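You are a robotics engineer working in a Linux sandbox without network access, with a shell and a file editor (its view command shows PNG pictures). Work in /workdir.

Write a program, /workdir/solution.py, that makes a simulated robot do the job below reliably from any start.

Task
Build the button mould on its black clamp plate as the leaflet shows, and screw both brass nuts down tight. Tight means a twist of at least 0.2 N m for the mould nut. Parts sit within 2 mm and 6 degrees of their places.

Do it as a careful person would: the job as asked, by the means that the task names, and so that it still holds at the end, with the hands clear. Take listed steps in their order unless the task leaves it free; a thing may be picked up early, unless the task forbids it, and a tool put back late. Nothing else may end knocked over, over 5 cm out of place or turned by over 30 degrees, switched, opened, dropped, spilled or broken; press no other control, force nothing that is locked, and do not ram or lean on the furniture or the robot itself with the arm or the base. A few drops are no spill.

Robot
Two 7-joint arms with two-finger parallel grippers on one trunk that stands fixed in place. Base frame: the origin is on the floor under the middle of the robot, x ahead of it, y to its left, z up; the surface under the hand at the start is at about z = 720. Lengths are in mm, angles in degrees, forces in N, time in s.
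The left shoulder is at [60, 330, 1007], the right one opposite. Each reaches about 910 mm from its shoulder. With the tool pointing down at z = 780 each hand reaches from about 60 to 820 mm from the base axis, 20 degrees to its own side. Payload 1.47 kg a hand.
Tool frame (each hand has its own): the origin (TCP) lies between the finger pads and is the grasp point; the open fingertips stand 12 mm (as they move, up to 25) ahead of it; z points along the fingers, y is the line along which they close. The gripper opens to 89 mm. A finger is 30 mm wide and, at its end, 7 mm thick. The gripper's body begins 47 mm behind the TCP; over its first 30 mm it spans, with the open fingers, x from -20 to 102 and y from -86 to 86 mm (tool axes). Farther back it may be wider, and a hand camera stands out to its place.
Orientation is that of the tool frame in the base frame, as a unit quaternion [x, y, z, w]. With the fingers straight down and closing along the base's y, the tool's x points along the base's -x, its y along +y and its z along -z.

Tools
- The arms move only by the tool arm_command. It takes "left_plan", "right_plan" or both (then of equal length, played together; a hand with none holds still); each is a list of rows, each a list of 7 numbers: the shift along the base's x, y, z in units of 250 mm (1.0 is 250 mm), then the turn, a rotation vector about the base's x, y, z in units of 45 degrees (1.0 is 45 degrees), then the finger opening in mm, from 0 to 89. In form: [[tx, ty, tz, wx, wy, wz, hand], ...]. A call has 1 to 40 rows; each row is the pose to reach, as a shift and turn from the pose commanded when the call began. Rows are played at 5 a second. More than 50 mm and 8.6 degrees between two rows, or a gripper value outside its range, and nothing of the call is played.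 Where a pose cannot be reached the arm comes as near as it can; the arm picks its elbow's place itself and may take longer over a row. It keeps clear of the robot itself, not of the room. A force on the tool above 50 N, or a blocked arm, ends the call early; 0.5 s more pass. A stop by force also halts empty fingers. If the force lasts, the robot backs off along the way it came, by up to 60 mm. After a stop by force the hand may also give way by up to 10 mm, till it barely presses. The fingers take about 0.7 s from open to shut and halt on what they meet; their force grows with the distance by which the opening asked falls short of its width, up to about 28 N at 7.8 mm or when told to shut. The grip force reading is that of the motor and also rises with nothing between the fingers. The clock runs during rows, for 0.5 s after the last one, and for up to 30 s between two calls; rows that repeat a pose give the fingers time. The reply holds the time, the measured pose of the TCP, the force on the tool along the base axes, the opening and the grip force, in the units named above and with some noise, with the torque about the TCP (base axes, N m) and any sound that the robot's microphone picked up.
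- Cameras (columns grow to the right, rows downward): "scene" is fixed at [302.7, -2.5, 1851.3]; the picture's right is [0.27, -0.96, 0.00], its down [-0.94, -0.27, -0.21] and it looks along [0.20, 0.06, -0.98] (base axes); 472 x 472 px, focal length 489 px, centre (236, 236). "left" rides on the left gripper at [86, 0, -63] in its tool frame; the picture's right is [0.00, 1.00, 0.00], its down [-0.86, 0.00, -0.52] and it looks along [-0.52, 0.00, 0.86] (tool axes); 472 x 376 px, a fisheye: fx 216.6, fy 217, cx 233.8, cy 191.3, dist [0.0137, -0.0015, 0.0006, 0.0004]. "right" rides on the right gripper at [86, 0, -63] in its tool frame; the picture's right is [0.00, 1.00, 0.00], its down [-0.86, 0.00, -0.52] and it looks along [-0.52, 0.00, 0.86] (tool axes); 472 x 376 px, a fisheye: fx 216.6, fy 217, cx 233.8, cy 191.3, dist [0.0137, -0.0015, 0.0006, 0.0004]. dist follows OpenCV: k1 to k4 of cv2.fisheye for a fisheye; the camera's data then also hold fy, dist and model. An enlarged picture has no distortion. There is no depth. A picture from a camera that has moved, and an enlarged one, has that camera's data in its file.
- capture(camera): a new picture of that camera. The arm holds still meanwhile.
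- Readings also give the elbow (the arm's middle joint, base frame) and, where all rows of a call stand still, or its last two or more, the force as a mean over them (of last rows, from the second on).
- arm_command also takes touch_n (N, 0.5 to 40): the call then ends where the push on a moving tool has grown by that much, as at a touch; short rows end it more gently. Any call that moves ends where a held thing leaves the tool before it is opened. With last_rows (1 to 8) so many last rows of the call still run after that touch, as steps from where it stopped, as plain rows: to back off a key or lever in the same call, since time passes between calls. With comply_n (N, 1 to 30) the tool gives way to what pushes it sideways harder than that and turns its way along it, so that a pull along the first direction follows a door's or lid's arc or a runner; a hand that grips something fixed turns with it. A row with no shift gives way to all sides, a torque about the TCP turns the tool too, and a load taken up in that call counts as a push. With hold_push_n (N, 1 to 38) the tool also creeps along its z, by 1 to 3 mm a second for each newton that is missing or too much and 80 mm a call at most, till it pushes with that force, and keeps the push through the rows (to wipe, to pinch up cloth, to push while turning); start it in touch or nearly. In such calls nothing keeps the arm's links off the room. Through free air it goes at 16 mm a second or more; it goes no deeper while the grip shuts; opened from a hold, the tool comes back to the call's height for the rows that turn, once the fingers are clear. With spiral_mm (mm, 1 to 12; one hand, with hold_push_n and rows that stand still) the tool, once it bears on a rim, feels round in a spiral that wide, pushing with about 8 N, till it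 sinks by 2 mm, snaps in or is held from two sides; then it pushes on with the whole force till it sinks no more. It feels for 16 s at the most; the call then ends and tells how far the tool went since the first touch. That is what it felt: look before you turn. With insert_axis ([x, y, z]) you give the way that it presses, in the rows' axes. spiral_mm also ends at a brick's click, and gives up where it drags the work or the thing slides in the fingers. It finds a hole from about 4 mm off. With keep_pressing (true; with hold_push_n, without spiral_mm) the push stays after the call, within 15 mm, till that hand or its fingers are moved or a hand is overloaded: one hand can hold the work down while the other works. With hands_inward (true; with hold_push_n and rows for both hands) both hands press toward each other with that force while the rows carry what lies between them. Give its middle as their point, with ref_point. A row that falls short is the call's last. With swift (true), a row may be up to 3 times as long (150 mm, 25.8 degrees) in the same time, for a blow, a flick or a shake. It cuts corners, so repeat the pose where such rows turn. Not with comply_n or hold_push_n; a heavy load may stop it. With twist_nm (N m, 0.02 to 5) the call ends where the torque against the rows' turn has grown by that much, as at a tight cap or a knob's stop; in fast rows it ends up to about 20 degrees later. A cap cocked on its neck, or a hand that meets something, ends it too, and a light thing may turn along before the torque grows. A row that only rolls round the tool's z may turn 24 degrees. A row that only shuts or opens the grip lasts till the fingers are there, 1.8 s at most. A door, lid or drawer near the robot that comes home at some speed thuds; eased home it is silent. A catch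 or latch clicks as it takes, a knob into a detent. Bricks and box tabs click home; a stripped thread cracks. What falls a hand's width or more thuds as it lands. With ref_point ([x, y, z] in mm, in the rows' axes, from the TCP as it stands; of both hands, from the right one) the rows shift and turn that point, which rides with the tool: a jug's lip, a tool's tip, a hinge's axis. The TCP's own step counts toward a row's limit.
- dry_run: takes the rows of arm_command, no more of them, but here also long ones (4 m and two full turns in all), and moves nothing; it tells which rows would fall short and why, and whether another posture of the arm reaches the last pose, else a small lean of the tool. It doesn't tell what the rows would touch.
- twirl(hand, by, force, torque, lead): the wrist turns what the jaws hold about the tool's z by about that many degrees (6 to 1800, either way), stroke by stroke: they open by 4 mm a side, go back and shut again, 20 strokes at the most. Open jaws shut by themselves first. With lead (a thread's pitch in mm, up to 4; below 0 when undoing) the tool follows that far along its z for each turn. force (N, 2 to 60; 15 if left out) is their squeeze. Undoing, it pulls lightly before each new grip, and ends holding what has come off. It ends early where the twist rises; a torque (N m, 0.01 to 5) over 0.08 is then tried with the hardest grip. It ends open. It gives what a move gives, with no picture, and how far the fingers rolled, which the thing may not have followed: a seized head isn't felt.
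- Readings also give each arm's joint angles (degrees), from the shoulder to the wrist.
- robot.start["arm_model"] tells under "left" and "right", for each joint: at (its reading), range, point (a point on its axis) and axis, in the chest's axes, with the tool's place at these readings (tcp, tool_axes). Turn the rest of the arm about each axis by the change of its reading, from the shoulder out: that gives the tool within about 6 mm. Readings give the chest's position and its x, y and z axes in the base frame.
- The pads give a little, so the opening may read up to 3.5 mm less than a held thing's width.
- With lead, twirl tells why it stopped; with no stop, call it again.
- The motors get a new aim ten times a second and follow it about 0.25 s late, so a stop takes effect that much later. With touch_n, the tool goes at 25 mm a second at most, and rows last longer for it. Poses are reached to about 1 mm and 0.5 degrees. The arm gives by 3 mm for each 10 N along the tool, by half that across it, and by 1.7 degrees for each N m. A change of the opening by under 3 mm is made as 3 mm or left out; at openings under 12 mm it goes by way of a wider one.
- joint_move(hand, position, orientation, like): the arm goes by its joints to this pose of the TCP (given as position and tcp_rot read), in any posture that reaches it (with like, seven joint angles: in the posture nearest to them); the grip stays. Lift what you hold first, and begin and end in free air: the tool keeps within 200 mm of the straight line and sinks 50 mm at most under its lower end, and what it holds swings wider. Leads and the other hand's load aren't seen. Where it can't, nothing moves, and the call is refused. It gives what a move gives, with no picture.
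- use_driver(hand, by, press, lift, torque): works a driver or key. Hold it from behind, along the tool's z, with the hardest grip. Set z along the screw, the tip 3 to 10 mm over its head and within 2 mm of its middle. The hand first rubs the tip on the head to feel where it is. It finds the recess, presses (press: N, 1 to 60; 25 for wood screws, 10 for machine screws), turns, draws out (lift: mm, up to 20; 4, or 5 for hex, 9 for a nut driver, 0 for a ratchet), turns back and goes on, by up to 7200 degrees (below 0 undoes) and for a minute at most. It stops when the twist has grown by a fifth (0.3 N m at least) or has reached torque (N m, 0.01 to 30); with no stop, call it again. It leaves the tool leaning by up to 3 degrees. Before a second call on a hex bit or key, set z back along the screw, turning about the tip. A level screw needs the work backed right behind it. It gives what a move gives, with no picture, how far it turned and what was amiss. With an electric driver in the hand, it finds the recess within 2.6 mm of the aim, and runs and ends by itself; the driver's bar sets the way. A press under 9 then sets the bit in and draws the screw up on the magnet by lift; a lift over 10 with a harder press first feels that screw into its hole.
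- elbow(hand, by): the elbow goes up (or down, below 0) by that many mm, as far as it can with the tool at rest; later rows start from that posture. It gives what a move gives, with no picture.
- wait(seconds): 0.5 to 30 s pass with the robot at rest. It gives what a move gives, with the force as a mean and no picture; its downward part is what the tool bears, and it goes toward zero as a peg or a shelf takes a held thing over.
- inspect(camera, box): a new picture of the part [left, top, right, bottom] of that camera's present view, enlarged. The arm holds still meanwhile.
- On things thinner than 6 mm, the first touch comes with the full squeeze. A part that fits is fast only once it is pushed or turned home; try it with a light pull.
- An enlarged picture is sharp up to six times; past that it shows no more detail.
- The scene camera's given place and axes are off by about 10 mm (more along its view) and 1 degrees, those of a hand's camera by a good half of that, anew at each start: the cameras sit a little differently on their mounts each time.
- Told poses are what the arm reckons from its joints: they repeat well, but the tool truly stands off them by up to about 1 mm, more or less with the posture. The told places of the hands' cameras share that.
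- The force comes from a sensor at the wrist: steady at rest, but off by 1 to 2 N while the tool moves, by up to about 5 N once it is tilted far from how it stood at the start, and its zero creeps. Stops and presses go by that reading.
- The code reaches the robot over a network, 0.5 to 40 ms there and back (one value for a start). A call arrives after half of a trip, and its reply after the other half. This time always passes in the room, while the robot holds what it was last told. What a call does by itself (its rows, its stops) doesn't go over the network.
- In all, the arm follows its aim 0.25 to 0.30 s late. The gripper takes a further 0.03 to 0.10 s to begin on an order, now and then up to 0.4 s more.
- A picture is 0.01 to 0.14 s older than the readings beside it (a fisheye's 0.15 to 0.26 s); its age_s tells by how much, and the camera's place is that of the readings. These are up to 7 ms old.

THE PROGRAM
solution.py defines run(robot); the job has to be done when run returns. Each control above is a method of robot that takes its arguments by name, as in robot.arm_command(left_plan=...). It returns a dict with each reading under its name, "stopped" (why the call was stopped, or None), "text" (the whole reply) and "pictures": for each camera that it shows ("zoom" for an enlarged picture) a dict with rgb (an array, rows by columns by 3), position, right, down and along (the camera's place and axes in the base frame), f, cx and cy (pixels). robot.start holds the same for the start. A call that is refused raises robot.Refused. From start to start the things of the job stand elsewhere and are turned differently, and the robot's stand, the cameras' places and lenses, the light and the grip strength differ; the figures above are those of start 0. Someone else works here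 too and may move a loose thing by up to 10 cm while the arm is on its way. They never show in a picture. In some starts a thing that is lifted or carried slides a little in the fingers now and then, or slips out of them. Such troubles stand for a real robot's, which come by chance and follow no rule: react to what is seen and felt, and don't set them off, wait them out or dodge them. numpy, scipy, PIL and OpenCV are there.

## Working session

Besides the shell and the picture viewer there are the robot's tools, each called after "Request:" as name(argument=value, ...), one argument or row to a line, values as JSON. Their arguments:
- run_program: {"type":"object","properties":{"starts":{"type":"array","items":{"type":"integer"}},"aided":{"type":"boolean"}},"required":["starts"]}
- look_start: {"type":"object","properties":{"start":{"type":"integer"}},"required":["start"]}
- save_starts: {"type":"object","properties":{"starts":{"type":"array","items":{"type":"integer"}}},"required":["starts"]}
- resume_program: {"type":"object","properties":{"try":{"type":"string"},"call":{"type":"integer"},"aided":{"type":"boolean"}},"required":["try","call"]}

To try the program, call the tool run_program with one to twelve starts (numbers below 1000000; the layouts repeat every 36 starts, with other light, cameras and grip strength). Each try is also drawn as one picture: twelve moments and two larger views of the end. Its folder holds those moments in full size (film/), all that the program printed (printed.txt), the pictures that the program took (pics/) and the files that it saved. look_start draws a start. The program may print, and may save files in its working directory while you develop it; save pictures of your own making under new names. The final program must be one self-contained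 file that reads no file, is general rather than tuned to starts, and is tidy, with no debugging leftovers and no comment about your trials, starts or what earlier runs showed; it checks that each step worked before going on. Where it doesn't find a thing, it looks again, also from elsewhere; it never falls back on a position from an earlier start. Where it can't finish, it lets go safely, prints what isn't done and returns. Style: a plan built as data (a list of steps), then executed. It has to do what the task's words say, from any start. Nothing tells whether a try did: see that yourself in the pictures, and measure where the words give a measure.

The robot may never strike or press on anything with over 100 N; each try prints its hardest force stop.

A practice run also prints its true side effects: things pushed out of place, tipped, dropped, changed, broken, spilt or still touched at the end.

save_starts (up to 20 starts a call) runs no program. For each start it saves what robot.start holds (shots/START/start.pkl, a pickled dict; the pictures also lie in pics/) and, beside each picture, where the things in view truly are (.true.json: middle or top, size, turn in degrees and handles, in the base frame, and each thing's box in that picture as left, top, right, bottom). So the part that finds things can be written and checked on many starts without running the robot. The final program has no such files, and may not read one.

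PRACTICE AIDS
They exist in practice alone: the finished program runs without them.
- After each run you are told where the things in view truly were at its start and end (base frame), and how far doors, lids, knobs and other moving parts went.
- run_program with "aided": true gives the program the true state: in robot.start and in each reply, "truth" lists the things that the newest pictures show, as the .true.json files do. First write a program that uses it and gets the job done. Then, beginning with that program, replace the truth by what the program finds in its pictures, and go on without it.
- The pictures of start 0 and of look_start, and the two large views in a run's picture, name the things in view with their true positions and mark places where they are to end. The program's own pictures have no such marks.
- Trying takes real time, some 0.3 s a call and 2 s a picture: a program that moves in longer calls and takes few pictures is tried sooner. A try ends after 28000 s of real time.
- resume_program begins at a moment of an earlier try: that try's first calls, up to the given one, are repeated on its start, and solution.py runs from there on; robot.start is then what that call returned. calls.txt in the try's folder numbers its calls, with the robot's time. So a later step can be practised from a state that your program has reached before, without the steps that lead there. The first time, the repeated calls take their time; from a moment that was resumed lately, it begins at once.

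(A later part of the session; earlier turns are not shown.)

```bash
cd /workdir && cat src/g_skills.py
```

```text
# ------------------------------------------------------------------------------------ skills

TIGHT, AIMED_TWIST = 0.2, 0.27      # N m
PITCH = 1.25
SLIPS = ((0, 0, 0), (4, 0, 0), (8, 0, 0), (12, 0, 0), (-4, 0, 0), (0, 7, 0), (0, -7, 0), (0, 0, 3), (0, 0, -3))


class Grip:
    """A part in the fingers."""

    def __init__(self, bench, move):
        self.bench, self.arm, self.thing, self.width = bench, move.arm, move.thing, move.width
        self.kind, self.taken_at = move.thing.kind, move.arm.tool
        self.held, self.outline = inv(self.taken_at) @ move.thing.pose, self.kind.shape

    @property
    def pose(self):
        return self.arm.tool @ self.held

    def holds(self):
        return self.arm.asked == 0 and self.arm.opening > self.width / 2

    def tool_for(self, place):
        return place @ inv(self.held)

    def carrying_height(self, place):
        """The tool's height at which the part clears everything, as it is turned now and for that place."""
        hang = max(self.tool_for(end)[2, 3] - carry(end, self.kind.shape.skin())[:, 2].min() for end in (self.pose, place))
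        return CARRY_Z + hang + self.bench.travel_z - TRAVEL_Z

    def slid(self, view, hiding):
        """The part's pose in the tool frame, given that it may have slid or swung between the pads."""
        best, held = 0.3, None
        for sunk, swing, ahead in SLIPS:
            def place(x):
                return pose(x[:3] - (0, 0, sunk)) @ view.tool @ twist([ahead, 0, 0, 0, x[3] + swing, x[4]]) @ self.held
            x, share = adjust([view], self.outline, lambda x: [inv(view.camera) @ place(x)],
                              [0.3 + abs(ahead) / 2] * 2 + [4, 2, 0.5], 2.5, hiding)
            share -= max(sunk / 150, -sunk / 40) + 0.15 * bool(swing or ahead)
            if share > best:
                best, held = share, inv(view.tool) @ place(x)
                self.dbg = (sunk, swing, ahead, round(share, 2))  #DEV
        if held is None:
            show(view, 'lost', (self.kind.shape, view.tool @ self.held))  #DEV
            raise Trouble(f'the {self.kind.name} is not in the fingers as it should be')
        return held

    def measure(self, lifted=True):
        """Looks how the part sits in the fingers, unless a stud hides it. The look before it is
        lifted, while its height is known, gives the outline that the later ones follow."""
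        view = self.arm.look(grown(carry(self.pose, self.kind.shape.edges[:, 0]), 14))
        seen = Thing(self.kind, view.tool @ self.held)
        hiding = self.bench.near(seen, self.arm)
        was, self.dbg = self.held, ''  #DEV
        if not view.exposes(seen, hiding):
            log('  hidden')  #DEV
            return
        if lifted:
            self.held = self.slid(view, hiding)
        else:
            pin_down(view, seen, 1.5, hiding)
            self.held, self.outline = inv(view.tool) @ seen.pose, as_seen(view, seen, hiding)
        d = untwist(inv(was) @ self.held); log('  noted' if not lifted else '  in hand' if norm(d[:3]) < 1 else '  SLID', d, self.dbg, self.arm.opening, versus(self.kind, view.tool @ self.held)); show(view, 'hand' if lifted else 'note', (self.kind.shape, view.tool @ self.held), hiding=hiding)  #DEV


def look_down(bench, arm, thing, tool, height=0, margin=20, **options):
    """A view from straight above a thing, with the hand turned as in that pose."""
    yaw = heading(tool[:, 0])
    point = thing.top + carry(upright(0, 0, 0, yaw), (thing.kind.size / 3, 0, 0))
    above = overhead(point, 0, yaw, np.clip(lean_of(tool), 0, 50))
    above[2, 3] = max(height or bench.travel_z, thing.summit + 60)
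    bench.fly(arm, bench.pulled_back(arm, above), height, rest=3, **options)
    return arm.look(grown(thing.shape.edges[:, 0], margin))


def clear_of(thing, tool, width):
    """That pose, so much higher that the fingers stand over a thing."""
    return raised(tool, thing.summit + 10 - lowest_tip(tool, hand(width)))


def take(bench, move):
    """Finds a part exactly and grips it."""
    arm, thing, kind = move.arm, move.thing, move.thing.kind
    bench.use(arm)
    bench.move = move
    thing.pose, near = move.start, bench.near(thing, arm)
    view = look_down(bench, arm, thing, thing.pose @ move.hold, opening=89)
    racked = kind is PIN and not thing.astray and thing.overlaps(bench.rack.shape)
    seen = Thing(RACKED_PIN if racked else kind, thing.pose)
    share = pin_down(view, seen, 3, near)
    thing.pose = seen.pose
    log('  overhead', untwist(inv(move.start) @ thing.pose)[[0, 1, 5]], round(share, 2)); show(view, 'over', (kind.shape, thing.pose), hiding=near)  #DEV
    needed = 0.35 if thing.astray else 0.45
    if share < needed:
        raise Trouble(f'the {kind.name} is not where it was')
    first, thing.kind = thing.pose, side_up([view], thing, near)
    if thing.kind is not kind:
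        raise Trouble(f'the {kind.part.name} lies the other way up')
    bench.fly(arm, clear_of(thing, first @ move.hold, move.width), opening=move.width + PLAY)
    view = arm.look(grown(thing.shape.edges[:, 0], 8))
    share = pin_down(view, thing, 2, near) if view.exposes(thing, near) else 1
    log('  hover', untwist(inv(first) @ thing.pose)[[0, 1, 5]], round(share, 2)); show(view, 'hover', (kind.shape, thing.pose), hiding=near)  #DEV
    if share < needed - 0.1 or gap(first, thing.pose) > 3:
        raise Trouble(f'the {kind.name} has moved')
    tool = thing.pose @ move.hold
    ray = thing.top - view.camera[:3, 3]
    ray /= ray[2]
    thing.pose = pose(ray * ((first - thing.pose)[:2, 3] @ ray[:2]) / (ray @ ray)) @ thing.pose
    if arm.go(tool, step=3, touch_n=4):
        log('  TOUCH at grip', untwist(inv(tool) @ arm.tool), arm.force)  #DEV
        arm.move(raised(arm.aim, 1.5))
        if arm.tool[2, 3] > tool[2, 3] + 3.5:
            raise Trouble(f'something is in the way of the fingers at the {kind.name}')
    arm.fingers(0)
    log('  shut', arm.opening, untwist(inv(tool) @ arm.tool), arm.force, arm.moment)  #DEV
    if not max(2, move.width - 4.5) < arm.opening < move.width + 2:
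        arm.fingers(move.width + PLAY)
        raise Trouble(f'the fingers missed the {kind.name}')
    bench.grip = Grip(bench, move)
    bench.loose.remove(thing)
    bench.grip.measure(lifted=False)
    return bench.grip


def lift(grip):
    grip.arm.move(raised(grip.arm.aim, 15), step=5, rest=0)


def bring(bench, grip, place):
    """Carries a part over everything and down to a pose, and looks how it then sits."""
    bench.fly(grip.arm, grip.tool_for(place), grip.carrying_height(place), rest=3)
    grip.measure()


def lower(arm, tool, enough):
    """Goes down to a pose, pushing lightly and then feeling round where the part catches;
    tells whether it came within that height of it."""
    def down():
        arm.go(raised(arm.aim, tool[2, 3] - 3 - arm.aim[2, 3]), step=1.3, touch_n=6, rest=0)

    def bear_down():
        arm.press(9, rows=5)

    def feel_round():
        arm.press(6, spiral_mm=3)
        arm.aim = arm.tool
    for ways in ([down], [bear_down, down], [feel_round, down], [feel_round, down]):
        for way in ways:
            way()
            log('   ', way.__name__, (arm.tool - tool)[:3, 3], arm.force, arm.moment)  #DEV
        if arm.tool[2, 3] - tool[2, 3] < enough:
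            return True
    return False


def let_go(bench):
    """Opens the fingers and lifts them off the part."""
    grip, bench.grip = bench.grip, None
    grip.thing.pose = grip.pose
    grip.arm.fingers(grip.width + PLAY)
    grip.arm.move(clear_of(grip.thing, grip.arm.aim, grip.width), step=6, rest=3)


def set_down(bench, move):
    """Takes a thing to another place on the table."""
    grip = take(bench, move)
    lift(grip)
    bring(bench, grip, raised(move.seat, 10))
    tool = grip.tool_for(move.seat)
    grip.arm.go(raised(tool, 5))
    grip.arm.go(raised(tool, -7), step=1.3, touch_n=4, rest=0)
    log('    set down', (grip.arm.tool - tool)[:3, 3], grip.arm.force)  #DEV
    let_go(bench)
    return grip.thing.pose


def shift(bench, move):
    place = set_down(bench, move)
    bench.loose.append(Thing(move.thing.kind, upright(*place[:2, 3], yaw=heading(place[:, 0]))))
    if isinstance(move.thing.kind, Fallen):     # it may have rolled
        bench.search([place[:3, 3]])


def stand_up(bench, move):
    kind = move.thing.kind
    place = set_down(bench, move) @ kind.outcome
    bench.loose.append(Thing(kind.becomes, upright(*place[:2, 3], yaw=heading(place[:, 1]) - 90)))
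    bench.search([place[:3, 3]])


def drag(bench, move):
    arm, thing = bench.use(move.arm), move.thing
    bench.move, tool = move, move.start @ move.hold
    bench.fly(arm, clear_of(thing, tool, 0), opening=0)
    bench.loose.remove(thing)
    arm.go(raised(tool, -8), step=1.3, touch_n=3, rest=0)
    arm.go(move.seat @ inv(move.start) @ arm.aim, step=4, hold_push_n=4 + thing.kind.part.size / 10, insert_axis=[0, 0, -1])
    log('    dragged', (arm.tool - move.seat @ move.hold)[:3, 3], arm.force)  #DEV
    arm.aim = arm.tool
    arm.move(raised(arm.aim, 15), step=5)
    bench.search([move.seat[:3, 3]])


def insert(bench, grip, step, seat):
    """Lowers a held part to its seat, or a nut onto its thread."""
    arm, kind = grip.arm, grip.kind
    rise, clamp = step.entry - step.seat[2], bench.clamp[arm]
    enough = rise - 3 if kind is NUT else 2
    for trust in (0.6, 1, 0):
        lift(grip)
        place = clamp @ seat
        view = look_down(bench, arm, Thing(kind, place), grip.tool_for(place), grip.carrying_height(place), 40)
        hiding = kind.shape.moved(grip.pose)
        found, share = fit([view], bench.mould, clamp, [1, 1, 0, 0, 0, .3], 2.5, hiding)
        log('  mould', untwist(inv(clamp) @ found)[[0, 1, 5]], round(share, 2), 'at point', (found @ seat - place)[:2, 3]); show(view, 'mould', (bench.mould, found), hiding=hiding)  #DEV
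        if share > 0.5:
            place = blend(place, found @ seat, trust)
        bring(bench, grip, raised(place, rise + 8))
        tool = grip.tool_for(place)
        arm.move(raised(tool, rise + 4))
        if lower(arm, tool, enough):
            grip.measure()
            off = untwist(inv(place) @ grip.pose)
            log('    lowered', off)  #DEV
            if norm(off[:2]) < 3.5 and off[2] < enough + 0.7 and norm(off[3:5]) < 4:
                return
    raise Trouble(f'the {kind.name} does not go in')


def tighten(arm, tool):
    """Turns the nut on in small steps with the hardest grip; gives the twist that it bore twice."""
    arm.move(tool @ twist([0, 0, 0, 0, 0, -35]))
    idle = np.mean([arm.rest().moment[2] for _ in range(3)])
    arm.fingers(0)
    borne = [0.0]
    for angle in np.arange(-32, 36, 3):
        arm.play([tool @ twist([0, 0, 0, 0, 0, angle])] * 2)
        borne.append(arm.moment[2] - idle)
        if sorted(borne)[-2] > AIMED_TWIST:
            break
    log('  tighten', round(idle, 3), np.array(borne))  #DEV
    arm.fingers(NUT.width + PLAY)
    return sorted(borne)[-2]


def screw_down(arm, tool):
    """Runs the nut down its stud till it bears, then tightens it."""
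    for margin in (0.03, 0.03, 0.03, 0.03, 0.01, 0, 0):
        reply = arm.take(arm.robot.twirl(hand=arm.side, by=1800, force=15, torque=0.07, lead=PITCH))
        log('  twirl', reply['fingers rolled'], reply['strokes'], reply['stopped'], arm.tool[:3, 3], arm.joints[6], arm.opening)  #DEV
        arm.aim, arm.asked = arm.tool, arm.opening
        if reply['stopped'] and tighten(arm, tool) > TIGHT + margin:
            return
    raise Trouble('the nut does not get tight')


def locate(bench, move, step, needed):
    """Looks from two sides where a part rests on its way into the mould; None if it shows less
    than the needed share of its edges."""
    arm, kind = move.arm, step.kind
    thing, rise = Thing(kind, move.seat), step.entry - step.seat[2]
    way_in = np.vstack([carry(raised(move.seat, by), kind.shape.edges[:, 0]) for by in (0, rise / 2)])
    views = [arm.look(grown(way_in, 10)), look_down(bench, arm, thing, move.seat @ move.hold)]
    spread, best = [1.5, 1.5, 2, 1.5, 1.5, bool(kind.symmetry)], needed
    for by in np.arange(0, rise + 4, 4):
        found, share = fit(views, kind.shape, raised(move.seat, by), spread, 3, bench.mould.moved(bench.clamp[arm]))
        log('  check', by, untwist(inv(move.seat) @ found), round(share, 2)); by or show(views[0], 'check', (kind.shape, found), hiding=bench.mould.moved(bench.clamp[arm]))  #DEV
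        if share > best and found[2, 3] > move.seat[2, 3] - 4:
            thing.pose, best = found, share
        if best > 0.7:
            break
    return thing if best > needed else None


def is_home(place, seat, slack):
    off = untwist(inv(seat) @ place) / slack
    return norm(off[:2]) < 1.9 and abs(off[2]) < 2.3 and norm(off[3:]) < 3.5


def free_hand(bench):
    """Puts a part that is still held back where it was, or else straight down, and lets it go."""
    grip, bench.grip = bench.grip, None
    if grip is None:
        return
    arm = grip.arm
    if grip.holds():
        try:
            bench.fly(arm, raised(grip.taken_at, 12), grip.carrying_height(grip.thing.pose))
        except Trouble as trouble:
            print(f'Setting the {grip.kind.name} down on the spot: {trouble}.')
        arm.go(raised(arm.aim, min(grip.taken_at[2, 3], TABLE + 40) - 5 - arm.aim[2, 3]), step=2, touch_n=4)
    grip.thing.pose = grip.pose
    arm.fingers(grip.width + PLAY)


# ----------------------------------------------------------------------------------- the job

ATTEMPTS = 9


def make_room(bench, things):
    """Drags one of these things, which no hand can grip, into the open, or else shifts a close neighbour."""
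    neighbours = [other for other in bench.loose
                  if other not in things and together(things).distance(other.shape.skin()).min() < 65]
    for skill, planner, choices in ((drag, best_drag, things), (shift, best_shift, neighbours)):
        move = cheapest(planner(bench, thing) for thing in choices)
        if move.arm:
            log(skill.__name__.upper(), move.thing.kind.name, move.arm.side, untwist(move.start)[[0, 1, 2, 5]], 'to', untwist(move.seat)[[0, 1, 5]], round(move.cost, 1))  #DEV
            return skill(bench, move)
    bench.loose.remove(things[0])
    raise Trouble(f'no hand can get at the {things[0].kind.name}')


def choose(bench, step):
    """The move that does a step, after standing up and shifting whatever is needed for it."""
    for _ in range(12):
        strays = [thing for thing in bench.loose if thing.astray]
        things = strays or [thing for thing in bench.loose if thing.kind is step.kind]
        if not things:
            raise Trouble(f'no {step.kind.name} was found')
        move = cheapest(best_fit(bench, thing, step) for thing in things if thing.kind is step.kind and len(strays) < 2)
        if move.cost < 20:
            return move
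        lifting = cheapest(best_lift(bench, thing) for thing in things if isinstance(thing.kind, Fallen))
        shifting = cheapest(best_shift(bench, thing) for thing in things)
        log('CHOICE', round(move.cost, 1), round(lifting.cost, 1), round(shifting.cost, 1))  #DEV
        afterwards = best_fit(bench, Thing(step.kind, shifting.seat), step) if move.arm and shifting.arm else Move()
        if move.cost < min(lifting.cost, shifting.cost + afterwards.cost + 5):
            return move
        if lifting.cost < shifting.cost + 20:
            log('LIFT', lifting.thing.kind.name, lifting.arm.side, untwist(lifting.start), 'to', untwist(lifting.seat)[:3], 'roll', round(lifting.arm.roll(lifting.start @ lifting.hold)), round(lifting.arm.roll(lifting.seat @ lifting.hold)))  #DEV
            stand_up(bench, lifting)
        elif shifting.arm:
            log('SHIFT', shifting.thing.kind.name, shifting.arm.side, untwist(shifting.start)[[0, 1, 5]], 'lean', round(lean_of(shifting.hold)), 'to', untwist(shifting.seat)[[0, 1, 5]])  #DEV
            shift(bench, shifting)
        else:
            make_room(bench, things)
    raise Trouble(f'the {step.kind.name} does not come to stand where a hand can take it')


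def carry_out(bench, step, slack):
    move = choose(bench, step)
    arm, kind = move.arm, step.kind
    log('STEP', step.kind.name, step.seat, arm.side, round(move.cost, 1), untwist(move.start)[[0, 1, 2, 5]], 'lean', round(lean_of(move.hold)), 'hold', move.hold[:3, 3], 'yaw at seat', round(heading(move.seat[:, 0])))  #DEV
    seat = inv(bench.clamp[arm]) @ move.seat
    grip = take(bench, move)
    if kind is not NUT or gap(move.start, move.seat) > 3:
        insert(bench, grip, step, seat)
    if kind is NUT:
        tool = grip.tool_for(move.seat)
        screw_down(arm, raised(tool, (move.seat @ move.hold - tool)[2, 3]))
    let_go(bench)
    thing = locate(bench, move, step, 0.55)
    if thing is None:
        raise Trouble(f'the {kind.name} is not in the mould')
    if not is_home(thing.pose, move.seat, slack):
        bench.loose.append(thing)
        raise Trouble(f'the {kind.name} is not home')
    bench.done[step], bench.move = move, None


def review(bench, step, move):
    """Looks whether a step's part is in its seat, and notes the step as done or not."""
    height = CARRY_Z + bench.travel_z - TRAVEL_Z
    bench.fly(bench.use(move.arm), raised(move.seat @ move.hold, height - move.seat[2, 3]), opening=89)
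    bench.done.pop(step, None)
    thing = locate(bench, move, step, 0.65)
    if thing and step.kind is not NUT and is_home(thing.pose, move.seat, 1.7 if step.kind is PIN else 1):
        bench.done[step] = move
    elif thing:
        bench.loose.append(thing)
    log('REVIEW', step.kind.name, step in bench.done, bool(thing))  #DEV


def recover(bench, step, attempt):
    """Frees the hand, sees what has become of the mould, and finds the parts again."""
    move, bench.move = bench.move, None
    if move:
        bench.failed.append((move.seat if bench.grip and bench.grip.holds() else move.start) @ move.hold)
        if move.thing in bench.loose:       # it was not gripped, and may not be what it seemed
            bench.loose.remove(move.thing)
            bench.refuted.append(Thing(move.thing.kind, move.start))
        free_hand(bench)
        seat = bench.clamp[move.arm] @ pose(step.seat)
        if bench.missing(step.kind) and gap(move.seat, seat) < 1 and gap(move.thing.pose, seat) < 110:
            review(bench, step, move)
    if any(other.kind is RETAINER for other in bench.todo):     # nothing holds the pins upright yet
        for other in [other for other in bench.done if other.kind is PIN]:
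            review(bench, other, bench.done[other])
    if move:
        bench.search([move.thing.pose[:3, 3]])
    if not move or any(map(bench.missing, PARTS)):
        bench.search(stations((-40, 0, 60)[attempt % 3]))


def build(bench):
    """Works through the plan, mending what goes wrong on the way."""
    failures, in_order = Counter(), True
    while bench.todo:
        step = bench.todo[0]
        if failures[step] == ATTEMPTS:
            raise Trouble(f'the {step.kind.name} could not be fitted')
        in_order and checkpoint(bench)  #DEV
        try:
            if in_order:
                carry_out(bench, step, slack=1.3 + failures[step] / 16)
            else:
                recover(bench, step, failures[step])
            in_order = True
        except (Trouble, bench.refused) as trouble:
            print(f'Trouble with the {step.kind.name}: {trouble}.')
            log('TROUBLE', trouble)  #DEV
            failures[step] += 'injected' not in str(trouble); in_order = False; continue  #DEV
            failures[step] += 1
            in_order = False


def run(robot):
    bench = Bench(robot)
    try:
        if not restore(bench):  #DEV
            bench.explore()
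        build(bench)
    except (Trouble, robot.Refused) as trouble:
        print(f'Giving up: {trouble}.')
        log('GIVING UP', trouble)  #DEV
    try:
        free_hand(bench)
        bench.use(None)
    except (Trouble, robot.Refused) as trouble:
        print(f'The hands are not parked: {trouble}.')
    for step in bench.todo:
        print(f'Not done: the {step.kind.name} at {step.seat} on the clamp plate.')
    if not bench.todo:
        print('The mould is built and both nuts are tight.')
```

```bash
cd /workdir && cat src/a_base.py src/b_shapes.py src/b_things.py
```

```text
"""Builds the button mould on its clamp plate and screws both nuts down.

Every thing has a wire model that is fitted to the hand cameras' pictures. The plan (PLAN) is a
list of steps; for each one the program picks a hand and a grip that are in reach and clear of
the neighbours, fetches the part, measures it in the fingers, and feels it home.
Lengths are in mm, angles in degrees, forces in N.
"""
import itertools
from collections import Counter
from dataclasses import dataclass, field

import cv2
import numpy as np
from scipy.optimize import least_squares
from scipy.spatial.transform import Rotation

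TABLE = 720.0
SIDES = ('left', 'right')


class Trouble(Exception):
    """A step went wrong in a way that a new attempt may mend."""


# ---------------------------------------------------------------------------------- geometry

inv = np.linalg.inv
norm = np.linalg.norm


def pose(place=(0, 0, 0), axes=None):
    frame = np.eye(4)
    frame[:3, 3] = place
    if axes is not None:
        frame[:3, :3] = axes
    return frame


def twist(step):
    """The pose for a shift (first three) and a rotation vector (last three)."""
    return pose(step[:3], Rotation.from_rotvec(step[3:], degrees=True).as_matrix())


def untwist(frame):
    return np.r_[frame[:3, 3], Rotation.from_matrix(frame[:3, :3]).as_rotvec(degrees=True)]


def blend(start, end, part):
    return start @ twist(part * untwist(inv(start) @ end))


def upright(x, y, z=TABLE, yaw=0.0):
    return twist([x, y, z, 0, 0, yaw])


def raised(frame, by):
    return pose((0, 0, by)) @ frame


def carry(frame, points):
    return np.asarray(points, float) @ frame[:3, :3].T + frame[:3, 3]


def heading(vector):
    return np.degrees(np.arctan2(vector[1], vector[0]))


def wrap(angle, period=360.0):
    return (angle + period / 2) % period - period / 2


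def gap(a, b):
    """Distance of two poses, seen from above."""
    return norm(a[:2, 3] - b[:2, 3])


def tool_axes(yaw, lean=0.0):
    """Fingers down, the camera on the side that yaw names; lean tips the fingers that way."""
    return Rotation.from_euler('ZY', [yaw, -lean], degrees=True).as_matrix() @ np.diag([1., -1, -1])


def lean_of(tool):
    return np.degrees(np.arcsin(tool[2, 0]))


# ------------------------------------------------------------------------------------ shapes

@dataclass
class Solid:
    """A box, or a drum round its z, given by its middle and its half sizes."""
    frame: np.ndarray
    half: np.ndarray
    drum: bool = False

    def moved(self, frame):
        return Solid(frame @ self.frame, self.half, self.drum)

    def hides(self, eye, points, margin):
        back = inv(self.frame)
        start, half = carry(back, points), self.half + margin
        way = carry(back, eye) - start
        way[np.abs(way) < 1e-9] = 1e-9
        ends = np.sort([(-half - start) / way, (half - start) / way], axis=0)
        if self.drum:
            length = (way[:, :2] ** 2).sum(1)
            middle = -(start * way)[:, :2].sum(1) / length
            chord = middle ** 2 - ((start[:, :2] ** 2).sum(1) - half[0] ** 2) / length
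            ends[:, :, 0] = ends[:, :, 1] = middle + np.sqrt(np.maximum(chord, 0)) * [[-1], [1]]
        return np.maximum(ends[0].max(1), 0) < np.minimum(ends[1].min(1), 1)

    def distance(self, points):
        local = np.abs(carry(inv(self.frame), points))
        if self.drum:
            local[:, 0], local[:, 1] = norm(local[:, :2], axis=1), 0
        out = local - self.half
        return norm(np.maximum(out, 0), axis=1) + np.minimum(out.max(1), 0)

    def skin(self):
        step = max(3.0, self.half.max() / 25)
        grid = np.stack(np.meshgrid(*(np.linspace(-1, 1, int(2 * h / step) + 2) for h in self.half)), -1)
        grid = grid[np.abs(grid).max(-1) > 0.999]
        if self.drum:
            flat = grid[:, :2]
            flat *= np.abs(flat).max(1, keepdims=True) / np.maximum(norm(flat, axis=1, keepdims=True), 1e-9)
        return carry(self.frame, grid * self.half)

    def sides(self, eye):
        """The two lines that bound a drum as this eye sees it."""
        seen, (radius, _, high) = carry(inv(self.frame), eye), self.half
        if norm(seen[:2]) < 1.5 * radius:
            return np.zeros((0, 2, 3))
        angles = np.arctan2(seen[1], seen[0]) + np.array([1, -1]) * np.arccos(radius / norm(seen[:2]))
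        return np.vstack([stroke(*carry(self.frame, [(x, y, -high), (x, y, high)]))
                          for x, y in radius * np.c_[np.cos(angles), np.sin(angles)]])


def stroke(start, end):
    """Points along a straight edge, each with the edge's direction."""
    way = np.subtract(end, start)
    count = int(np.clip(norm(way) / 1.5, 2, 60))
    points = start + (np.arange(count)[:, None] + 0.5) / count * way
    return np.stack([points, np.tile(way / norm(way), (count, 1))], 1)


def between(low, high):
    return Solid(pose(np.add(low, high) / 2), np.abs(np.subtract(high, low)) / 2)


@dataclass
class Shape:
    """Edges to look for and solids that are in the way. The origin is under the middle."""
    edges: np.ndarray = field(default_factory=lambda: np.zeros((0, 2, 3)))
    solids: tuple = ()

    def __add__(self, other):
        return Shape(np.vstack([self.edges, other.edges]), self.solids + other.solids)

    def moved(self, frame):
        edges = self.edges @ frame[:3, :3].T
        edges[:, 0] += frame[:3, 3]
        return Shape(edges, tuple(solid.moved(frame) for solid in self.solids))

    def at(self, *places):
        return sum((self.moved(pose((*place, 0)[:3])) for place in places), Shape())

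    def paired(self, x, y=0):
        return self.at((x, y), (-x, -y))

    def hides(self, eye, points, margin):
        hidden = np.zeros(len(points), bool)
        for solid in self.solids:
            hidden |= solid.hides(eye, points, margin)
        return hidden

    def distance(self, points):
        return np.min([np.full(len(points), np.inf)] + [solid.distance(points) for solid in self.solids], axis=0)

    def skin(self):
        return np.vstack([solid.skin() for solid in self.solids])

    def visible(self, eye):
        edges = np.vstack([self.edges, *(solid.sides(eye) for solid in self.solids if solid.drum)])
        return edges[~self.hides(eye, edges[:, 0], -0.25)]


def circle(radius, z):
    angles = np.linspace(0, 2 * np.pi, max(20, int(4 * radius)), endpoint=False)
    out = np.c_[np.cos(angles), np.sin(angles), 0 * angles]
    return Shape(np.stack([radius * out + (0, 0, z), np.cross((0, 0, 1), out)], 1))


def polygon(corners):
    corners = np.array(corners, float)
    return Shape(np.vstack([stroke(a, b) for a, b in zip(corners, np.roll(corners, 1, 0))]))


def rectangle(length, width, z):
    return polygon([(a * length / 2, b * width / 2, z) for a, b in ((1, 1), (1, -1), (-1, -1), (-1, 1))])


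def block(length, width, height, bevel=0.0):
    solid = between((-length / 2, -width / 2, 0), (length / 2, width / 2, height))
    return rectangle(length - 2 * bevel, width - 2 * bevel, height) + Shape(solids=(solid,))


def plate(length, width, height):
    corner = Shape(stroke(np.zeros(3), (0, 0, height)))
    return (block(length, width, height) + rectangle(length, width, 0)
            + corner.paired(length / 2, width / 2) + corner.paired(length / 2, -width / 2))


def bore(radius, height):
    return circle(radius, 0) + circle(radius, height)


def drum(radius, low, high, chamfer=0.0):
    solid = Solid(pose((0, 0, (low + high) / 2)), np.array([radius, radius, (high - low) / 2]), True)
    return Shape(solids=(solid,)) + circle(radius - chamfer, high)


def fingertip(opening):
    """How far the fingertips stand ahead of the TCP."""
    return np.sqrt(55 ** 2 - (opening / 2 - 9.035) ** 2) - 30.04


def hand(opening, closing_to=None):
    """The gripper with its camera, in the tool frame."""
    boxes = [((-20, -50, -62), (20, 50, -47)), ((-30, -54, -100), (30, 54, -62)),
             ((-38, -50, -220), (38, 50, -100)), ((-52, -18, -122), (-30, 18, -80)),
             ((30, -10, -130), (60, 10, -90)), ((55, -10, -105), (80, 10, -68))]
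    tip = fingertip(closing_to or opening)
    for side in (1, -1):
        for wide, inner, outer, back, front in ((15, 0, 7, -38, 0), (10, 7, 14, -20, -4), (12, 7, 20, -38, -20),
                                                (16, 0, 27, -58, -38), (8, 22, 44, -85, -48)):
            boxes.append(((-wide, side * (opening / 2 + inner), tip + back),
                          (wide, side * (opening / 2 + outer), tip + front)))
    boxes.append(((74, -13, -95), (112, 13, -55)))
    return Shape(solids=tuple(between(low, high) for low, high in boxes))


# ------------------------------------------------------------------------------------ things

@dataclass(eq=False)
class Kind:
    name: str
    shape: Shape
    face: Shape             # a line on a face that looks up
    colour: tuple           # of that face, against the table
    symmetry: float = 0     # the turn that leaves it as it was; 0 for a round thing
    width: float = 0        # between the fingers, along its y
    tips: float = 0         # height of the fingertips over its foot
    marks: Shape = field(default_factory=Shape)     # edges that tell a plate's top from its underside

    def __post_init__(self):
        self.part, self.rest, self.shape = self, np.eye(4), self.shape + self.marks
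        self.skin = self.shape.skin()
        self.height, self.level = self.skin[:, 2].max(), self.face.edges[0, 0, 2]
        self.size = norm(self.shape.edges[:, 0, :2], axis=1).max()
        self.yaw_step = max(3.0, 100 / self.size)

    def yaws(self):
        return np.arange(0, max(self.symmetry, 1), self.yaw_step)

    def alike(self, place):
        """The poses that look the same as this one."""
        return [place @ upright(0, 0, 0, yaw) for yaw in np.arange(0, 360, self.symmetry or 15)]


class Fallen(Kind):
    """A part whose top has tipped toward +x by `tip`, or aside by `roll`; its outline is seen at
    the height `level`. Taken with the fingertips `ahead` of its middle and turned back by `lift`,
    it `becomes` upright, or a kind that is on the way there."""

    def __init__(self, part, tip, symmetry, level, width, ahead, lift, tips=1, roll=0, becomes=None):
        rest = twist([0, 0, 0, roll, tip, 0]) @ pose((0, 0, -part.height / 2))
        rest = raised(rest, -carry(rest, part.shape.skin())[:, 2].min())
        if part.symmetry:
            shape, face = part.shape, part.face.at((0, 0, -part.height / 2))
        else:
            rims = [circle(solid.half[0] - inward, solid.frame[2, 3] + end * (solid.half[2] - back))
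                    for solid in part.shape.solids for end in (1, -1) for inward, back in ((0, .9), (.9, 0))]
            bores = part.shape.distance(part.shape.edges[:, 0] * (1.4, 1.4, 1)) < 0.1
            shape = sum(rims, Shape(part.shape.edges[bores], part.shape.solids))
            face = Shape(stroke(np.array([0, 0, 2]), (0, 0, part.height - 2))) if symmetry else part.face
        super().__init__(f'fallen {part.name}', shape.moved(rest), face.moved(rest), part.colour, symmetry, width, tips)
        self.part, self.rest, self.level, self.ahead = part, rest, level, ahead
        self.tilt, self.becomes = twist([0, 0, 0, 0, -lift, 0]), becomes or part
        self.outcome = max((frame @ inv(self.becomes.rest) for frame in part.alike(rest)),
                           key=lambda frame: (self.tilt @ frame)[2, 2])


def toppled(part):
    """A plate on its end, on its long side and upside down. It is righted by way of the first."""
    length, width, height = 2 * part.shape.solids[0].half
    on_end = Fallen(part, -90, 360, length, width, -7, -90, length - 28)
    return (on_end, Fallen(part, 0, 360, width, height, 0, 90, width - 19, roll=90, becomes=on_end),
            Fallen(part, 180, 180, height, width, -7, 90, part.tips, becomes=on_end))


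GREY, BRASS, WOOD = (-.18, -.19), (-.04, .31), (-.09, -.03)
BOLT = polygon([(5.55 * np.sin(a), 5.55 * np.cos(a), 17.7) for a in np.arange(6) * np.pi / 3])
BOLT.solids = drum(4.8, 14, 17.7).solids
CLAMP = Kind('clamp plate', block(200, 96, 14, .5) + BOLT.paired(90, 37) + BOLT.paired(90, -37)
             + drum(4, 14, 104, 1).paired(63) + drum(3, 14, 60, 1.1).paired(38)
             + drum(3, 14, 23, 1.1).paired(63, 17) + drum(3, 14, 23, 1.1).paired(63, -17),
             rectangle(186, 84, 14), (-.15, -.16), 180)
RACK = Kind('pin rack', block(190, 40, 16) + circle(5.8, 16).paired(72) + circle(5.8, 16).paired(24),
            rectangle(180, 30, 16), WOOD, 180)
STAND = Kind('wooden block', block(40, 40, 25) + circle(4.5, 25), rectangle(30, 30, 25), WOOD, 90)
SLOPE = twist([0, 0, 1, 60, 0, 0])
LEAFLET = Kind('leaflet', block(420, 320, 2).moved(SLOPE @ pose((0, 160, -2))),
               Shape(stroke(np.array([-210, 2, 1]), (210, 2, 1))), (-.15, -.12), 360)

EJECTOR = Kind('ejector plate', plate(96, 50, 10) + bore(3.45, 10).paired(38),
               rectangle(88, 42, 10), (.62, -.07), 180, 50, 2.5, circle(6.7, 10).paired(17))
RETAINER = Kind('retainer plate', plate(96, 50, 10) + bore(3.3, 10).paired(38) + bore(3.3, 10).paired(17),
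                rectangle(88, 42, 10), (-.63, .17), 180, 50, 2.5)
RISER = Kind('riser block', plate(26, 54, 36) + circle(4.45, 36) + circle(3.5, 36).paired(0, 17),
             rectangle(18, 46, 36), (-.55, -.56), 180, 54, 24)
CORE = Kind('core plate', plate(152, 54, 18) + bore(4.5, 18).paired(63) + bore(3.5, 18).paired(38),
            rectangle(144, 46, 18), GREY, 180, 54, 5, circle(12.5, 18).paired(17) + circle(5.4, 18).paired(49, 16))
CAVITY = Kind('cavity plate', plate(152, 54, 22) + bore(4.4, 22).paired(63) + bore(4.1, 22),
              rectangle(144, 46, 22), BRASS, 180, 54, 6, circle(5.3, 22).paired(49, 16))
PIN = Kind('ejector pin', drum(6, 0, 4) + drum(3, 4, 59.5, 1), circle(4.5, 4), GREY, 0, 6, 42)
RACKED_PIN = Kind('ejector pin', PIN.shape + circle(5.8, 12.8), PIN.face, GREY)
SPRING = Kind('return spring', drum(7, 0, 16) + circle(7, 0) + circle(3.6, 16), circle(5.3, 16), (-.04, .62), 0, 14, 5)
INSERT = Kind('core insert', drum(12, 0, 8) + circle(12, 0) + drum(9, 8, 20, 1) + circle(3.9, 20).at((0, 0, 0), (0, 0, -20)),
              circle(6, 20), (.28, .26), 0, 18, 10.5)
PILLAR = Kind('guide pillar', drum(5, 0, 36, 1), circle(2, 36), GREY, 0, 10, 22)
SPRUE = Kind('sprue bush', drum(3.9, 0, 22) + drum(11, 22, 34, .8) + circle(11, 22) + circle(4.8, 34),
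             circle(7.5, 34), GREY, 0, 22, 24.5)
RING = Kind('locating ring', drum(24, 0, 10, .7) + circle(24, 0) + circle(12.1, 10), circle(18, 10), GREY, 0, 48, 2.5)
NUT = Kind('mould nut', drum(12.7, 0, 13.5, .7) + circle(4.9, 13.5), circle(8.5, 13.5), (0, .62), 0, 26, 3)
LYING_PIN, LYING_RISER = Fallen(PIN, 93.2, 360, 4.5, 6, -8, 93), Fallen(RISER, 90, 180, 26, 54, 0, 75)
FALLEN = [LYING_PIN, Fallen(SPRING, 90, 180, 7, 14, -2, 75),
          LYING_RISER, Fallen(PILLAR, 90, 180, 5, 10, -1, 90),
          Fallen(INSERT, 105, 360, 11, 24, -2, 80), Fallen(INSERT, 180, 0, 20, 24, -4, 75),
          Fallen(SPRUE, 90, 360, 11, 22, 1, 90), Fallen(SPRUE, 72, 360, 10, 22, 1, 72),
          Fallen(SPRUE, 180, 0, 12, 22, -8, 75), Fallen(NUT, 90, 180, 12.7, 26, 2, 65),
          *toppled(EJECTOR), *toppled(RETAINER)[:2], *toppled(CORE), *toppled(CAVITY),
          Fallen(RISER, 0, 180, 54, 36, -6, 90, 30, roll=90, becomes=LYING_RISER)]
UPSIDE_DOWN = {kind.part: kind for kind in FALLEN if kind.part.symmetry and kind.rest[2, 2] < -0.9}


def kinds_of(part):
    return [part] + [kind for kind in FALLEN if kind.part is part]


@dataclass(eq=False)
class Thing:
    kind: Kind
    pose: np.ndarray

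    @property
    def shape(self):
        return self.kind.shape.moved(self.pose)

    @property
    def top(self):
        return carry(self.pose, (0, 0, self.kind.height))

    @property
    def summit(self):
        return carry(self.pose, self.kind.skin)[:, 2].max()

    @property
    def astray(self):
        """Whether it has fallen over, leans or lies on something else."""
        return self.kind is not self.kind.part or self.pose[2, 2] < 0.98 or self.pose[2, 3] > TABLE + 6

    @property
    def middle(self):
        solids = self.shape.solids
        return np.average([solid.frame[:3, 3] for solid in solids], 0, [solid.half.prod() for solid in solids])

    @property
    def give(self):
        """How deep it may seem to lie in something else; the holes of a plate take in a stud."""
        return 5.6 if self.kind.part.symmetry else 2.6

    def overlaps(self, shape, by=1.5):
        return shape.distance([self.middle])[0] < 0 or shape.distance(self.shape.skin()).min() < -by

    def dropped_onto(self, shape):
        """The thing, tipped till it rests on the table and on the low parts of a shape."""
        points, middle = self.shape.skin(), self.middle
        floor = np.full(len(points), TABLE)
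        for solid in shape.solids:
            top = solid.frame[2, 3] + solid.half[2]
            if top < self.pose[2, 3] + 25:
                over = solid.distance(points * (1, 1, 0) + (0, 0, solid.frame[2, 3])) < -1
                floor[over] = np.maximum(floor[over], top)
        slopes = np.mgrid[-20:21, -20:21].reshape(2, -1).T / 40
        rises = (floor - points[:, 2] - slopes @ (points - middle)[:, :2].T).max(1)
        best = (rises + 2 * norm(slopes, axis=1)).argmin()
        tip = np.degrees(slopes[best, ::-1] * (1, -1))
        return Thing(self.kind, raised(twist([*middle, *tip, 0]), rises[best]) @ pose(-middle) @ self.pose)


def together(things):
    return sum((thing.shape for thing in things), Shape())


@dataclass(eq=False)
class Step:
    kind: Kind
    seat: tuple     # where its foot belongs, in the clamp plate's frame
    entry: float    # the height at which its foot first meets the mould


PLAN = [
    Step(EJECTOR, (0, 0, 14), 60),
    Step(PIN, (17, 0, 20), 24),
    Step(PIN, (-17, 0, 20), 24),
    Step(RETAINER, (0, 0, 24), 79.5),
    Step(SPRING, (38, 0, 34), 60),
    Step(SPRING, (-38, 0, 34), 60),
    Step(RISER, (63, 0, 14), 104),
    Step(RISER, (-63, 0, 14), 104),
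    Step(CORE, (0, 0, 50), 104),
    Step(INSERT, (17, 0, 60), 79.5),
    Step(INSERT, (-17, 0, 60), 79.5),
    Step(PILLAR, (49, 16, 54), 68),
    Step(PILLAR, (-49, -16, 54), 68),
    Step(CAVITY, (0, 0, 68), 104),
    Step(SPRUE, (0, 0, 68), 90),
    Step(RING, (0, 0, 90), 102),
    Step(NUT, (63, 0, 90), 104),
    Step(NUT, (-63, 0, 90), 104),
]
PARTS = list(dict.fromkeys(step.kind for step in PLAN))
```

```bash
cd /workdir && cat src/e_bench.py
```

```text
# ------------------------------------------------------------------------------------- bench

WHOLE_TABLE = np.array([[240, -580], [950, 580]])
BEHIND_LEAFLET = between((-235, -3, -10), (235, 400, 300))


def stations(shift):
    """The points over which the cameras look at the table."""
    return [np.array([x - shift, side * (y - shift)]) for side in (1, -1)
            for x, y in ((400, 410), (400, 140), (750, 140), (750, 410))]


def within(thing, low, high):
    return (low < thing.pose[:2, 3]).all() and (thing.pose[:2, 3] < high).all()


class Bench:
    """What stands where on the table, and the ways to find that out."""

    def __init__(self, robot):
        self.arms, self.refused = [Arm(robot, side) for side in SIDES], robot.Refused
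        self.clamp = {}             # the clamp plate's pose as each arm has it
        self.done = {}              # for each step that is done, the move that did it
        self.fixtures, self.loose, self.leaflet, self.rack = [], [], None, None
        self.move, self.grip = None, None       # what is under way
        self.failed, self.refuted = [], []      # poses of the tool and things that led to trouble

    @property
    def todo(self):
        return [step for step in PLAN if step not in self.done]

    @property
    def mould(self):
        """The clamp plate with the parts that are in, in its own frame."""
        return sum((step.kind.shape.moved(pose(step.seat)) for step in self.done), CLAMP.shape)

    @property
    def travel_z(self):
        """Clear of what is known, and of a dropped plate that may stand up anywhere."""
        lost = bool(self.loose) and not self.move and any(self.missing(part) for part in PARTS if part.size > 50)
        return max([TRAVEL_Z + 60 * lost] + [thing.summit + 50 for thing in self.loose])

    def scenery(self, arm, but=None):
        return self.mould.moved(self.clamp[arm]) + together(
            thing for thing in self.fixtures + self.loose if thing is not but)

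    def park(self, arm):
        try:
            self.fly(arm, arm.home)
            if not arm.twisted(elbow=50):
                return
        except Trouble as trouble:
            print(f'Going home by the joints: {trouble}.')
        arm.straighten()

    def use(self, arm):
        """Clears the way for one arm."""
        for other in self.arms:
            if other is not arm or arm.twisted():
                self.park(other)
        return arm

    def pulled_back(self, arm, tool, spare=12):
        """This pose, or the nearest one toward the shoulder that is in reach and off the leaflet."""
        back = pose(np.append((arm.shoulder - tool[:3, 3])[:2], 0) / norm((arm.shoulder - tool[:3, 3])[:2]) * 8)
        for _ in range(40):
            if arm.spare_reach(tool) > spare and (
                    self.leaflet is None or self.leaflet.shape.distance(carry(tool, HAND_SKIN)).min() > spare):
                break
            tool = back @ tool
        return tool

    def fly(self, arm, target, height=0, **options):
        """Up, across and, ready to stop at a touch, down."""
        if norm(untwist(inv(arm.aim) @ target)) < 1:
            return
        height = height or self.travel_z
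        up, over = (raised(tool, max(0, height - tool[2, 3])) for tool in (arm.aim, target))
        arm.move(*(self.pulled_back(arm, tool, 2) for tool in (up, *arm.line(up, over, 45))), **options)
        if height > target[2, 3]:
            arm.move(target, step=5, touch_n=8, rest=2)

    def scan(self, point):
        """Four enlarged pictures from high over a point."""
        arm, point = self.use(self.arms[int(point[1] < 0)]), np.append(point[:2], TABLE)
        self.fly(arm, self.pulled_back(arm, overhead((max(point[0], 340), *point[1:]), 340, 0, 15)), opening=89)
        return [arm.look(square(corner, 125)) for corner in square(point, 80)]

    def survey(self, shift=0):
        views = [view for point in stations(shift) for view in self.scan(point)]
        for arm in self.arms:
            arm.table_chroma = np.median([chroma(view.rgb[::8, ::8]) for view in views if view.arm is arm], (0, 1, 2))
        return views

    def calibrate(self, arm, clamp):
        """Views of the clamp plate from all round tell how the camera sits on the hand."""
        self.use(arm)
        marks = CLAMP.shape.edges[::12, 0]
        seen = []

        def misses(x):
            return np.concatenate([x[:6] / [6, 6, 6, .7, .7, .7]] + [
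                (carry(told @ twist(x[:6]) @ plate_pose, marks) - carry(upright(*x[6:8], yaw=x[8]), marks)).ravel() / 2
                for told, plate_pose in seen])
        x = np.r_[np.zeros(6), clamp[:2, 3], heading(clamp[:, 0])]
        for roll, lean, aside in ((-110, 0, 0), (-70, 15, 70), (-30, 30, -70), (0, 5, 70),
                                  (30, 25, 70), (70, 10, -70), (110, 0, 0)):
            axes = tool_axes(heading(clamp[:3, 3] - arm.shoulder) + roll, lean)
            tool = pose(clamp[:3, 3] - axes @ carry(CAMERA, (aside, -55, 230)), axes)
            self.fly(arm, self.pulled_back(arm, raised(tool, max(0, TRAVEL_Z - tool[2, 3]))), rest=3)
            view = arm.look(grown(carry(clamp, marks), 15))
            guesses = sightings([view], CLAMP, x[6:8] - 30, x[6:8] + 30, x[8] + np.arange(-4.5, 5, 1.5))[:2]
            fits = [fit([view], CLAMP.shape, guess.pose, [5, 5, 12, 1, 1, 2], 9) for _, guess in guesses]
            found, share = max(fits, key=lambda result: result[1], default=(None, 0))
            if share > 0.6:
                seen.append((view.told, inv(view.camera) @ found))
                x = least_squares(misses, x, loss='soft_l1', f_scale=0.4).x
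                arm.mount, clamp = twist(x[:6]), upright(*x[6:8], yaw=x[8])
        if len(seen) < 4:
            raise Trouble('the clamp plate was not seen clearly')
        self.clamp[arm] = clamp

    def find_fixtures(self, views):
        self.fixtures, self.leaflet = [], None
        for kind in (LEAFLET, RACK, STAND):
            yaws = np.arange(-125, -55, 1.0) if kind is LEAFLET else None
            rated = []
            for score, thing in self.free(sightings(views, kind, *WHOLE_TABLE, yaws), 3):
                radius = 15 if kind is LEAFLET else 4
                near = [view for view in views if view.shows(thing.shape.edges[:, 0]).any()]
                thing.pose, share = fit(near, kind.shape, thing.pose, [radius, 4, 0, 0, 0, 1], radius)
                rated.append((score * (1 + share), thing))
            if not rated:
                raise Trouble(f'the {kind.name} was not found')
            self.fixtures.append(max(rated, key=lambda entry: entry[0])[1])
            self.leaflet = self.fixtures[0]
        self.rack = self.fixtures[1]

    def printed(self, thing):
        """Whether a sighting may be just a picture on the leaflet."""
        return self.leaflet is not None and BEHIND_LEAFLET.moved(self.leaflet.pose).distance([thing.middle])[0] < 0

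    def free(self, seen, count, dropped=False):
        """The first sightings that do not lie in something known; dropped things may lean on it."""
        known, kept = self.scenery(self.arms[0]), []
        for score, thing in seen:
            ways = [thing]
            if dropped and known.distance([thing.middle])[0] > 0:
                tipped = thing.dropped_onto(known)
                ways += [tipped] * int(norm(untwist(inv(thing.pose) @ tipped.pose)) > 2)
            kept += [(score, way) for way in ways
                     if not way.overlaps(known, way.give + 1.4 if dropped else 1.5) and not self.printed(way)]
            if len(kept) >= count:
                break
        return kept

    def missing(self, part):
        return sum(step.kind is part for step in self.todo) - sum(thing.kind.part is part for thing in self.loose)

    def flat_tops(self, low, high):
        """Where a dropped part may lie, between two corners: corners and height."""
        for solid in self.scenery(self.arms[0]).solids:
            skin = solid.skin()
            start, end = np.maximum(low, skin[:, :2].min(0)), np.minimum(high, skin[:, :2].max(0))
            if solid.half[:2].min() > 12.8 and solid.frame[2, 2] > 0.99 and (end - start).min() > 10:
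                yield start, end, skin[:, 2].max()

    def candidates(self, part, views, low, high, dropped):
        """Sightings of a part between two corners, each with its score and its share of edges met."""
        seen, count = [], (3 if part.size > 20 else 5) * (1 + 2 * dropped)
        low, high = np.maximum(low, WHOLE_TABLE[0]), np.minimum(high, WHOLE_TABLE[1])
        if part is PIN:
            pins = (Thing(PIN, self.rack.pose @ pose((x, 0, 4))) for x in (72, 24, -24, -72))
            seen += [(0.6, pin) for pin in pins if within(pin, low, high)]
        for kind in kinds_of(part) if dropped else [part] * (part is not PIN):
            for start, end, floor in [(low, high, TABLE)] + dropped * list(self.flat_tops(low, high)):
                found = sightings(views, kind, start, end, floor=floor)
                if kind.symmetry == 360:    # its ends are easily mistaken for each other
                    found = [(score, Thing(kind, thing.pose @ upright(0, 0, 0, yaw)))
                             for score, thing in found for yaw in (0, 180)]
                seen += self.free(found, count if floor == TABLE else 4, dropped)
        return [(score, settle(views, thing, hiding=self.near(thing)), thing)
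                for score, thing in seen if score > (0.08 if dropped else 0.2)]

    def ranked(self, candidates, power=2):
        """The likeliest first. Each time that something like it led nowhere halves a sighting's merit."""
        def merit(score, share, thing):
            alike = [other for other in self.refuted
                     if other.kind.part is thing.kind.part and gap(other.pose, thing.pose) < 12]
            same = [other for other in alike if other.kind is thing.kind and abs(other.pose - thing.pose)[2, 3] < 3]
            return score * share ** power / 2 ** (len(alike) + len(same) + (thing.pose[2, 3] > TABLE + 6))
        return sorted(candidates, key=lambda entry: -merit(*entry))

    def vacant(self, thing, within_mm=1.5):
        return not thing.overlaps(self.scenery(self.arms[0], thing.kind.part is PIN and self.rack), within_mm)

    def take_stock(self, views):
        """Finds the parts that stand on the table, the large first."""
        for large in (True, False):
            seen = [entry for part in PARTS if (part.size > 20) == large
                    for entry in self.candidates(part, views, *WHOLE_TABLE, False)]
            for score, share, thing in self.ranked(seen):
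                if share > 0.42 and score * share > 0.18 and self.missing(thing.kind) and self.vacant(thing):
                    self.loose.append(thing)

    def look_closely(self, guess):
        """Three views from near, of a part that seems to lie there."""
        point, arm, views = guess.pose[:3, 3], self.use(self.arms[int(guess.pose[1, 3] < 0)]), []
        for ahead, aside in ((20, -55), (-65, 0), (20, 55)):
            tool = overhead((max(point[0], 380) + ahead, point[1] + aside, point[2]), 215, 0, 15)
            tool[2, 3] = max(tool[2, 3], self.travel_z, guess.summit + 50)
            self.fly(arm, self.pulled_back(arm, tool), opening=89, rest=3)
            views.append(arm.look(grown(guess.shape.edges[:, 0], max(35, 0.7 * guess.kind.part.size))))
            views[-1].discount(self.scenery(arm))
        return views

    def make_out(self, guess, views):
        """The likeliest way for a part to lie near a guess, if there is one, with score and share.
        The more freely a pose is fitted, the more edges it has to meet."""
        def consider(score, start, spread, handicap):
            thing = Thing(start.kind, start.pose)
            share = polish(views, thing, spread, self.near(thing)) - handicap
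            thing.pose = raised(thing.pose, max(0, TABLE - thing.shape.skin()[:, 2].min()))
            skin = thing.shape.skin()
            if self.vacant(thing, thing.give) and min(skin[:, 2].min() - TABLE, self.near(thing).distance(skin).min()) < 4:
                rated[:] = self.ranked(rated + [(score, share, thing)], 4)[:1]
        part, point, rated = guess.kind.part, guess.pose[:2, 3], []
        seen = self.ranked(self.candidates(part, views, point - 25, point + 25, True), 3)[:5]
        for leaning in (0, 1):
            for score, _, start in seen:
                kind = start.kind
                consider(score, start, [3, 3, 4 * leaning, 6 * leaning * (kind is part or part.symmetry > 0),
                                        6 * leaning, 1.7 * kind.yaw_step * bool(kind.symmetry)], 0.12 * leaning)
            if rated and rated[0][1] > 0.75:
                break
        for _ in range(3):
            if rated and rated[0][1] > 0.62:
                break
            for start in resting(part, tumbled(views, part, point)):
                if self.vacant(start, start.give + 4):
                    consider(0.3, start, [3, 3, 3, 8, 8, 8], 0.18)
        for _, _, thing in rated:
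            thing.kind = side_up(views, thing, self.near(thing))
        return rated

    def find(self, part, scans):
        """Looks closely at the best sightings of a part, and believes the clear ones, or else the best one."""
        tried, doubtful = [], []
        seen = self.ranked([entry for scan in scans for entry in self.candidates(part, *scan, True)])
        log('  rated', [(t.kind.name, round(a, 2), round(b, 2), *np.round(untwist(t.pose)[[0, 1, 2, 5]]).astype(int).tolist()) for a, b, t in seen[:4]])  #DEV
        for _, share, guess in seen:
            if (self.missing(part) and len(tried) < 4 and share > 0.25 and self.vacant(guess, guess.give + 0.4)
                    and all(gap(guess.pose, other.pose) > 18 for other in tried)):
                tried.append(guess)
                for score, share, thing in self.make_out(guess, self.look_closely(guess)):
                    if share > 0.58 and score > 0.15:
                        self.loose.append(thing)
                    elif share > 0.42 and score * share > 0.06:
                        doubtful.append((score, share, thing))
        for _, _, thing in self.ranked(doubtful, 4)[:min(1, self.missing(part))]:
            self.loose.append(thing)
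        self.refuted += [guess for guess in tried if all(gap(guess.pose, thing.pose) > 18 for thing in self.loose)]

    def search(self, points):
        """Checks the loose parts round these points, and looks there for the missing ones."""
        scans = [(self.scan(point), point[:2] - 180, point[:2] + 180) for point in points]
        dump(self, scans)  #DEV
        every_view = [view for views, _, _ in scans for view in views]
        if settle(every_view, self.rack, unseen=1) < 0.3:
            self.loose = [thing for thing in self.loose if thing.kind is not PIN]
            self.find_fixtures(self.survey())
        for views, low, high in scans:
            self.loose = [thing for thing in self.loose if not within(thing, low, high)
                          or settle(views, thing, hiding=self.near(thing), unseen=1) > 0.45]
        for view in every_view:
            view.discount(self.scenery(view.arm))
        for part in sorted(filter(self.missing, PARTS), key=lambda part: -part.size):
            self.find(part, scans)

    def near(self, thing, arm=None):
        """What stands close enough to a thing to hide it or to be in the hand's way."""
        solids = self.scenery(arm or self.arms[0], thing).solids
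        return Shape(solids=tuple(solid for solid in solids if solid.distance(thing.top[None])[0] < 170))

    def explore(self):
        for shift in (0, 60, -40):
            views = self.survey(shift)
            seen = [entry for arm in self.arms for entry in
                    sightings([view for view in views if view.arm is arm], CLAMP, *WHOLE_TABLE)[:2]]
            for _, clamp in sorted(seen, key=lambda entry: -entry[0])[:1]:
                try:
                    for arm in self.arms[::-1]:
                        self.calibrate(arm, clamp.pose)
                    self.find_fixtures(views)
                    return self.take_stock(views)
                except Trouble as trouble:
                    print(f'Looking again: {trouble}.')
        raise Trouble('the clamp plate, the rack or the leaflet was not found')
```

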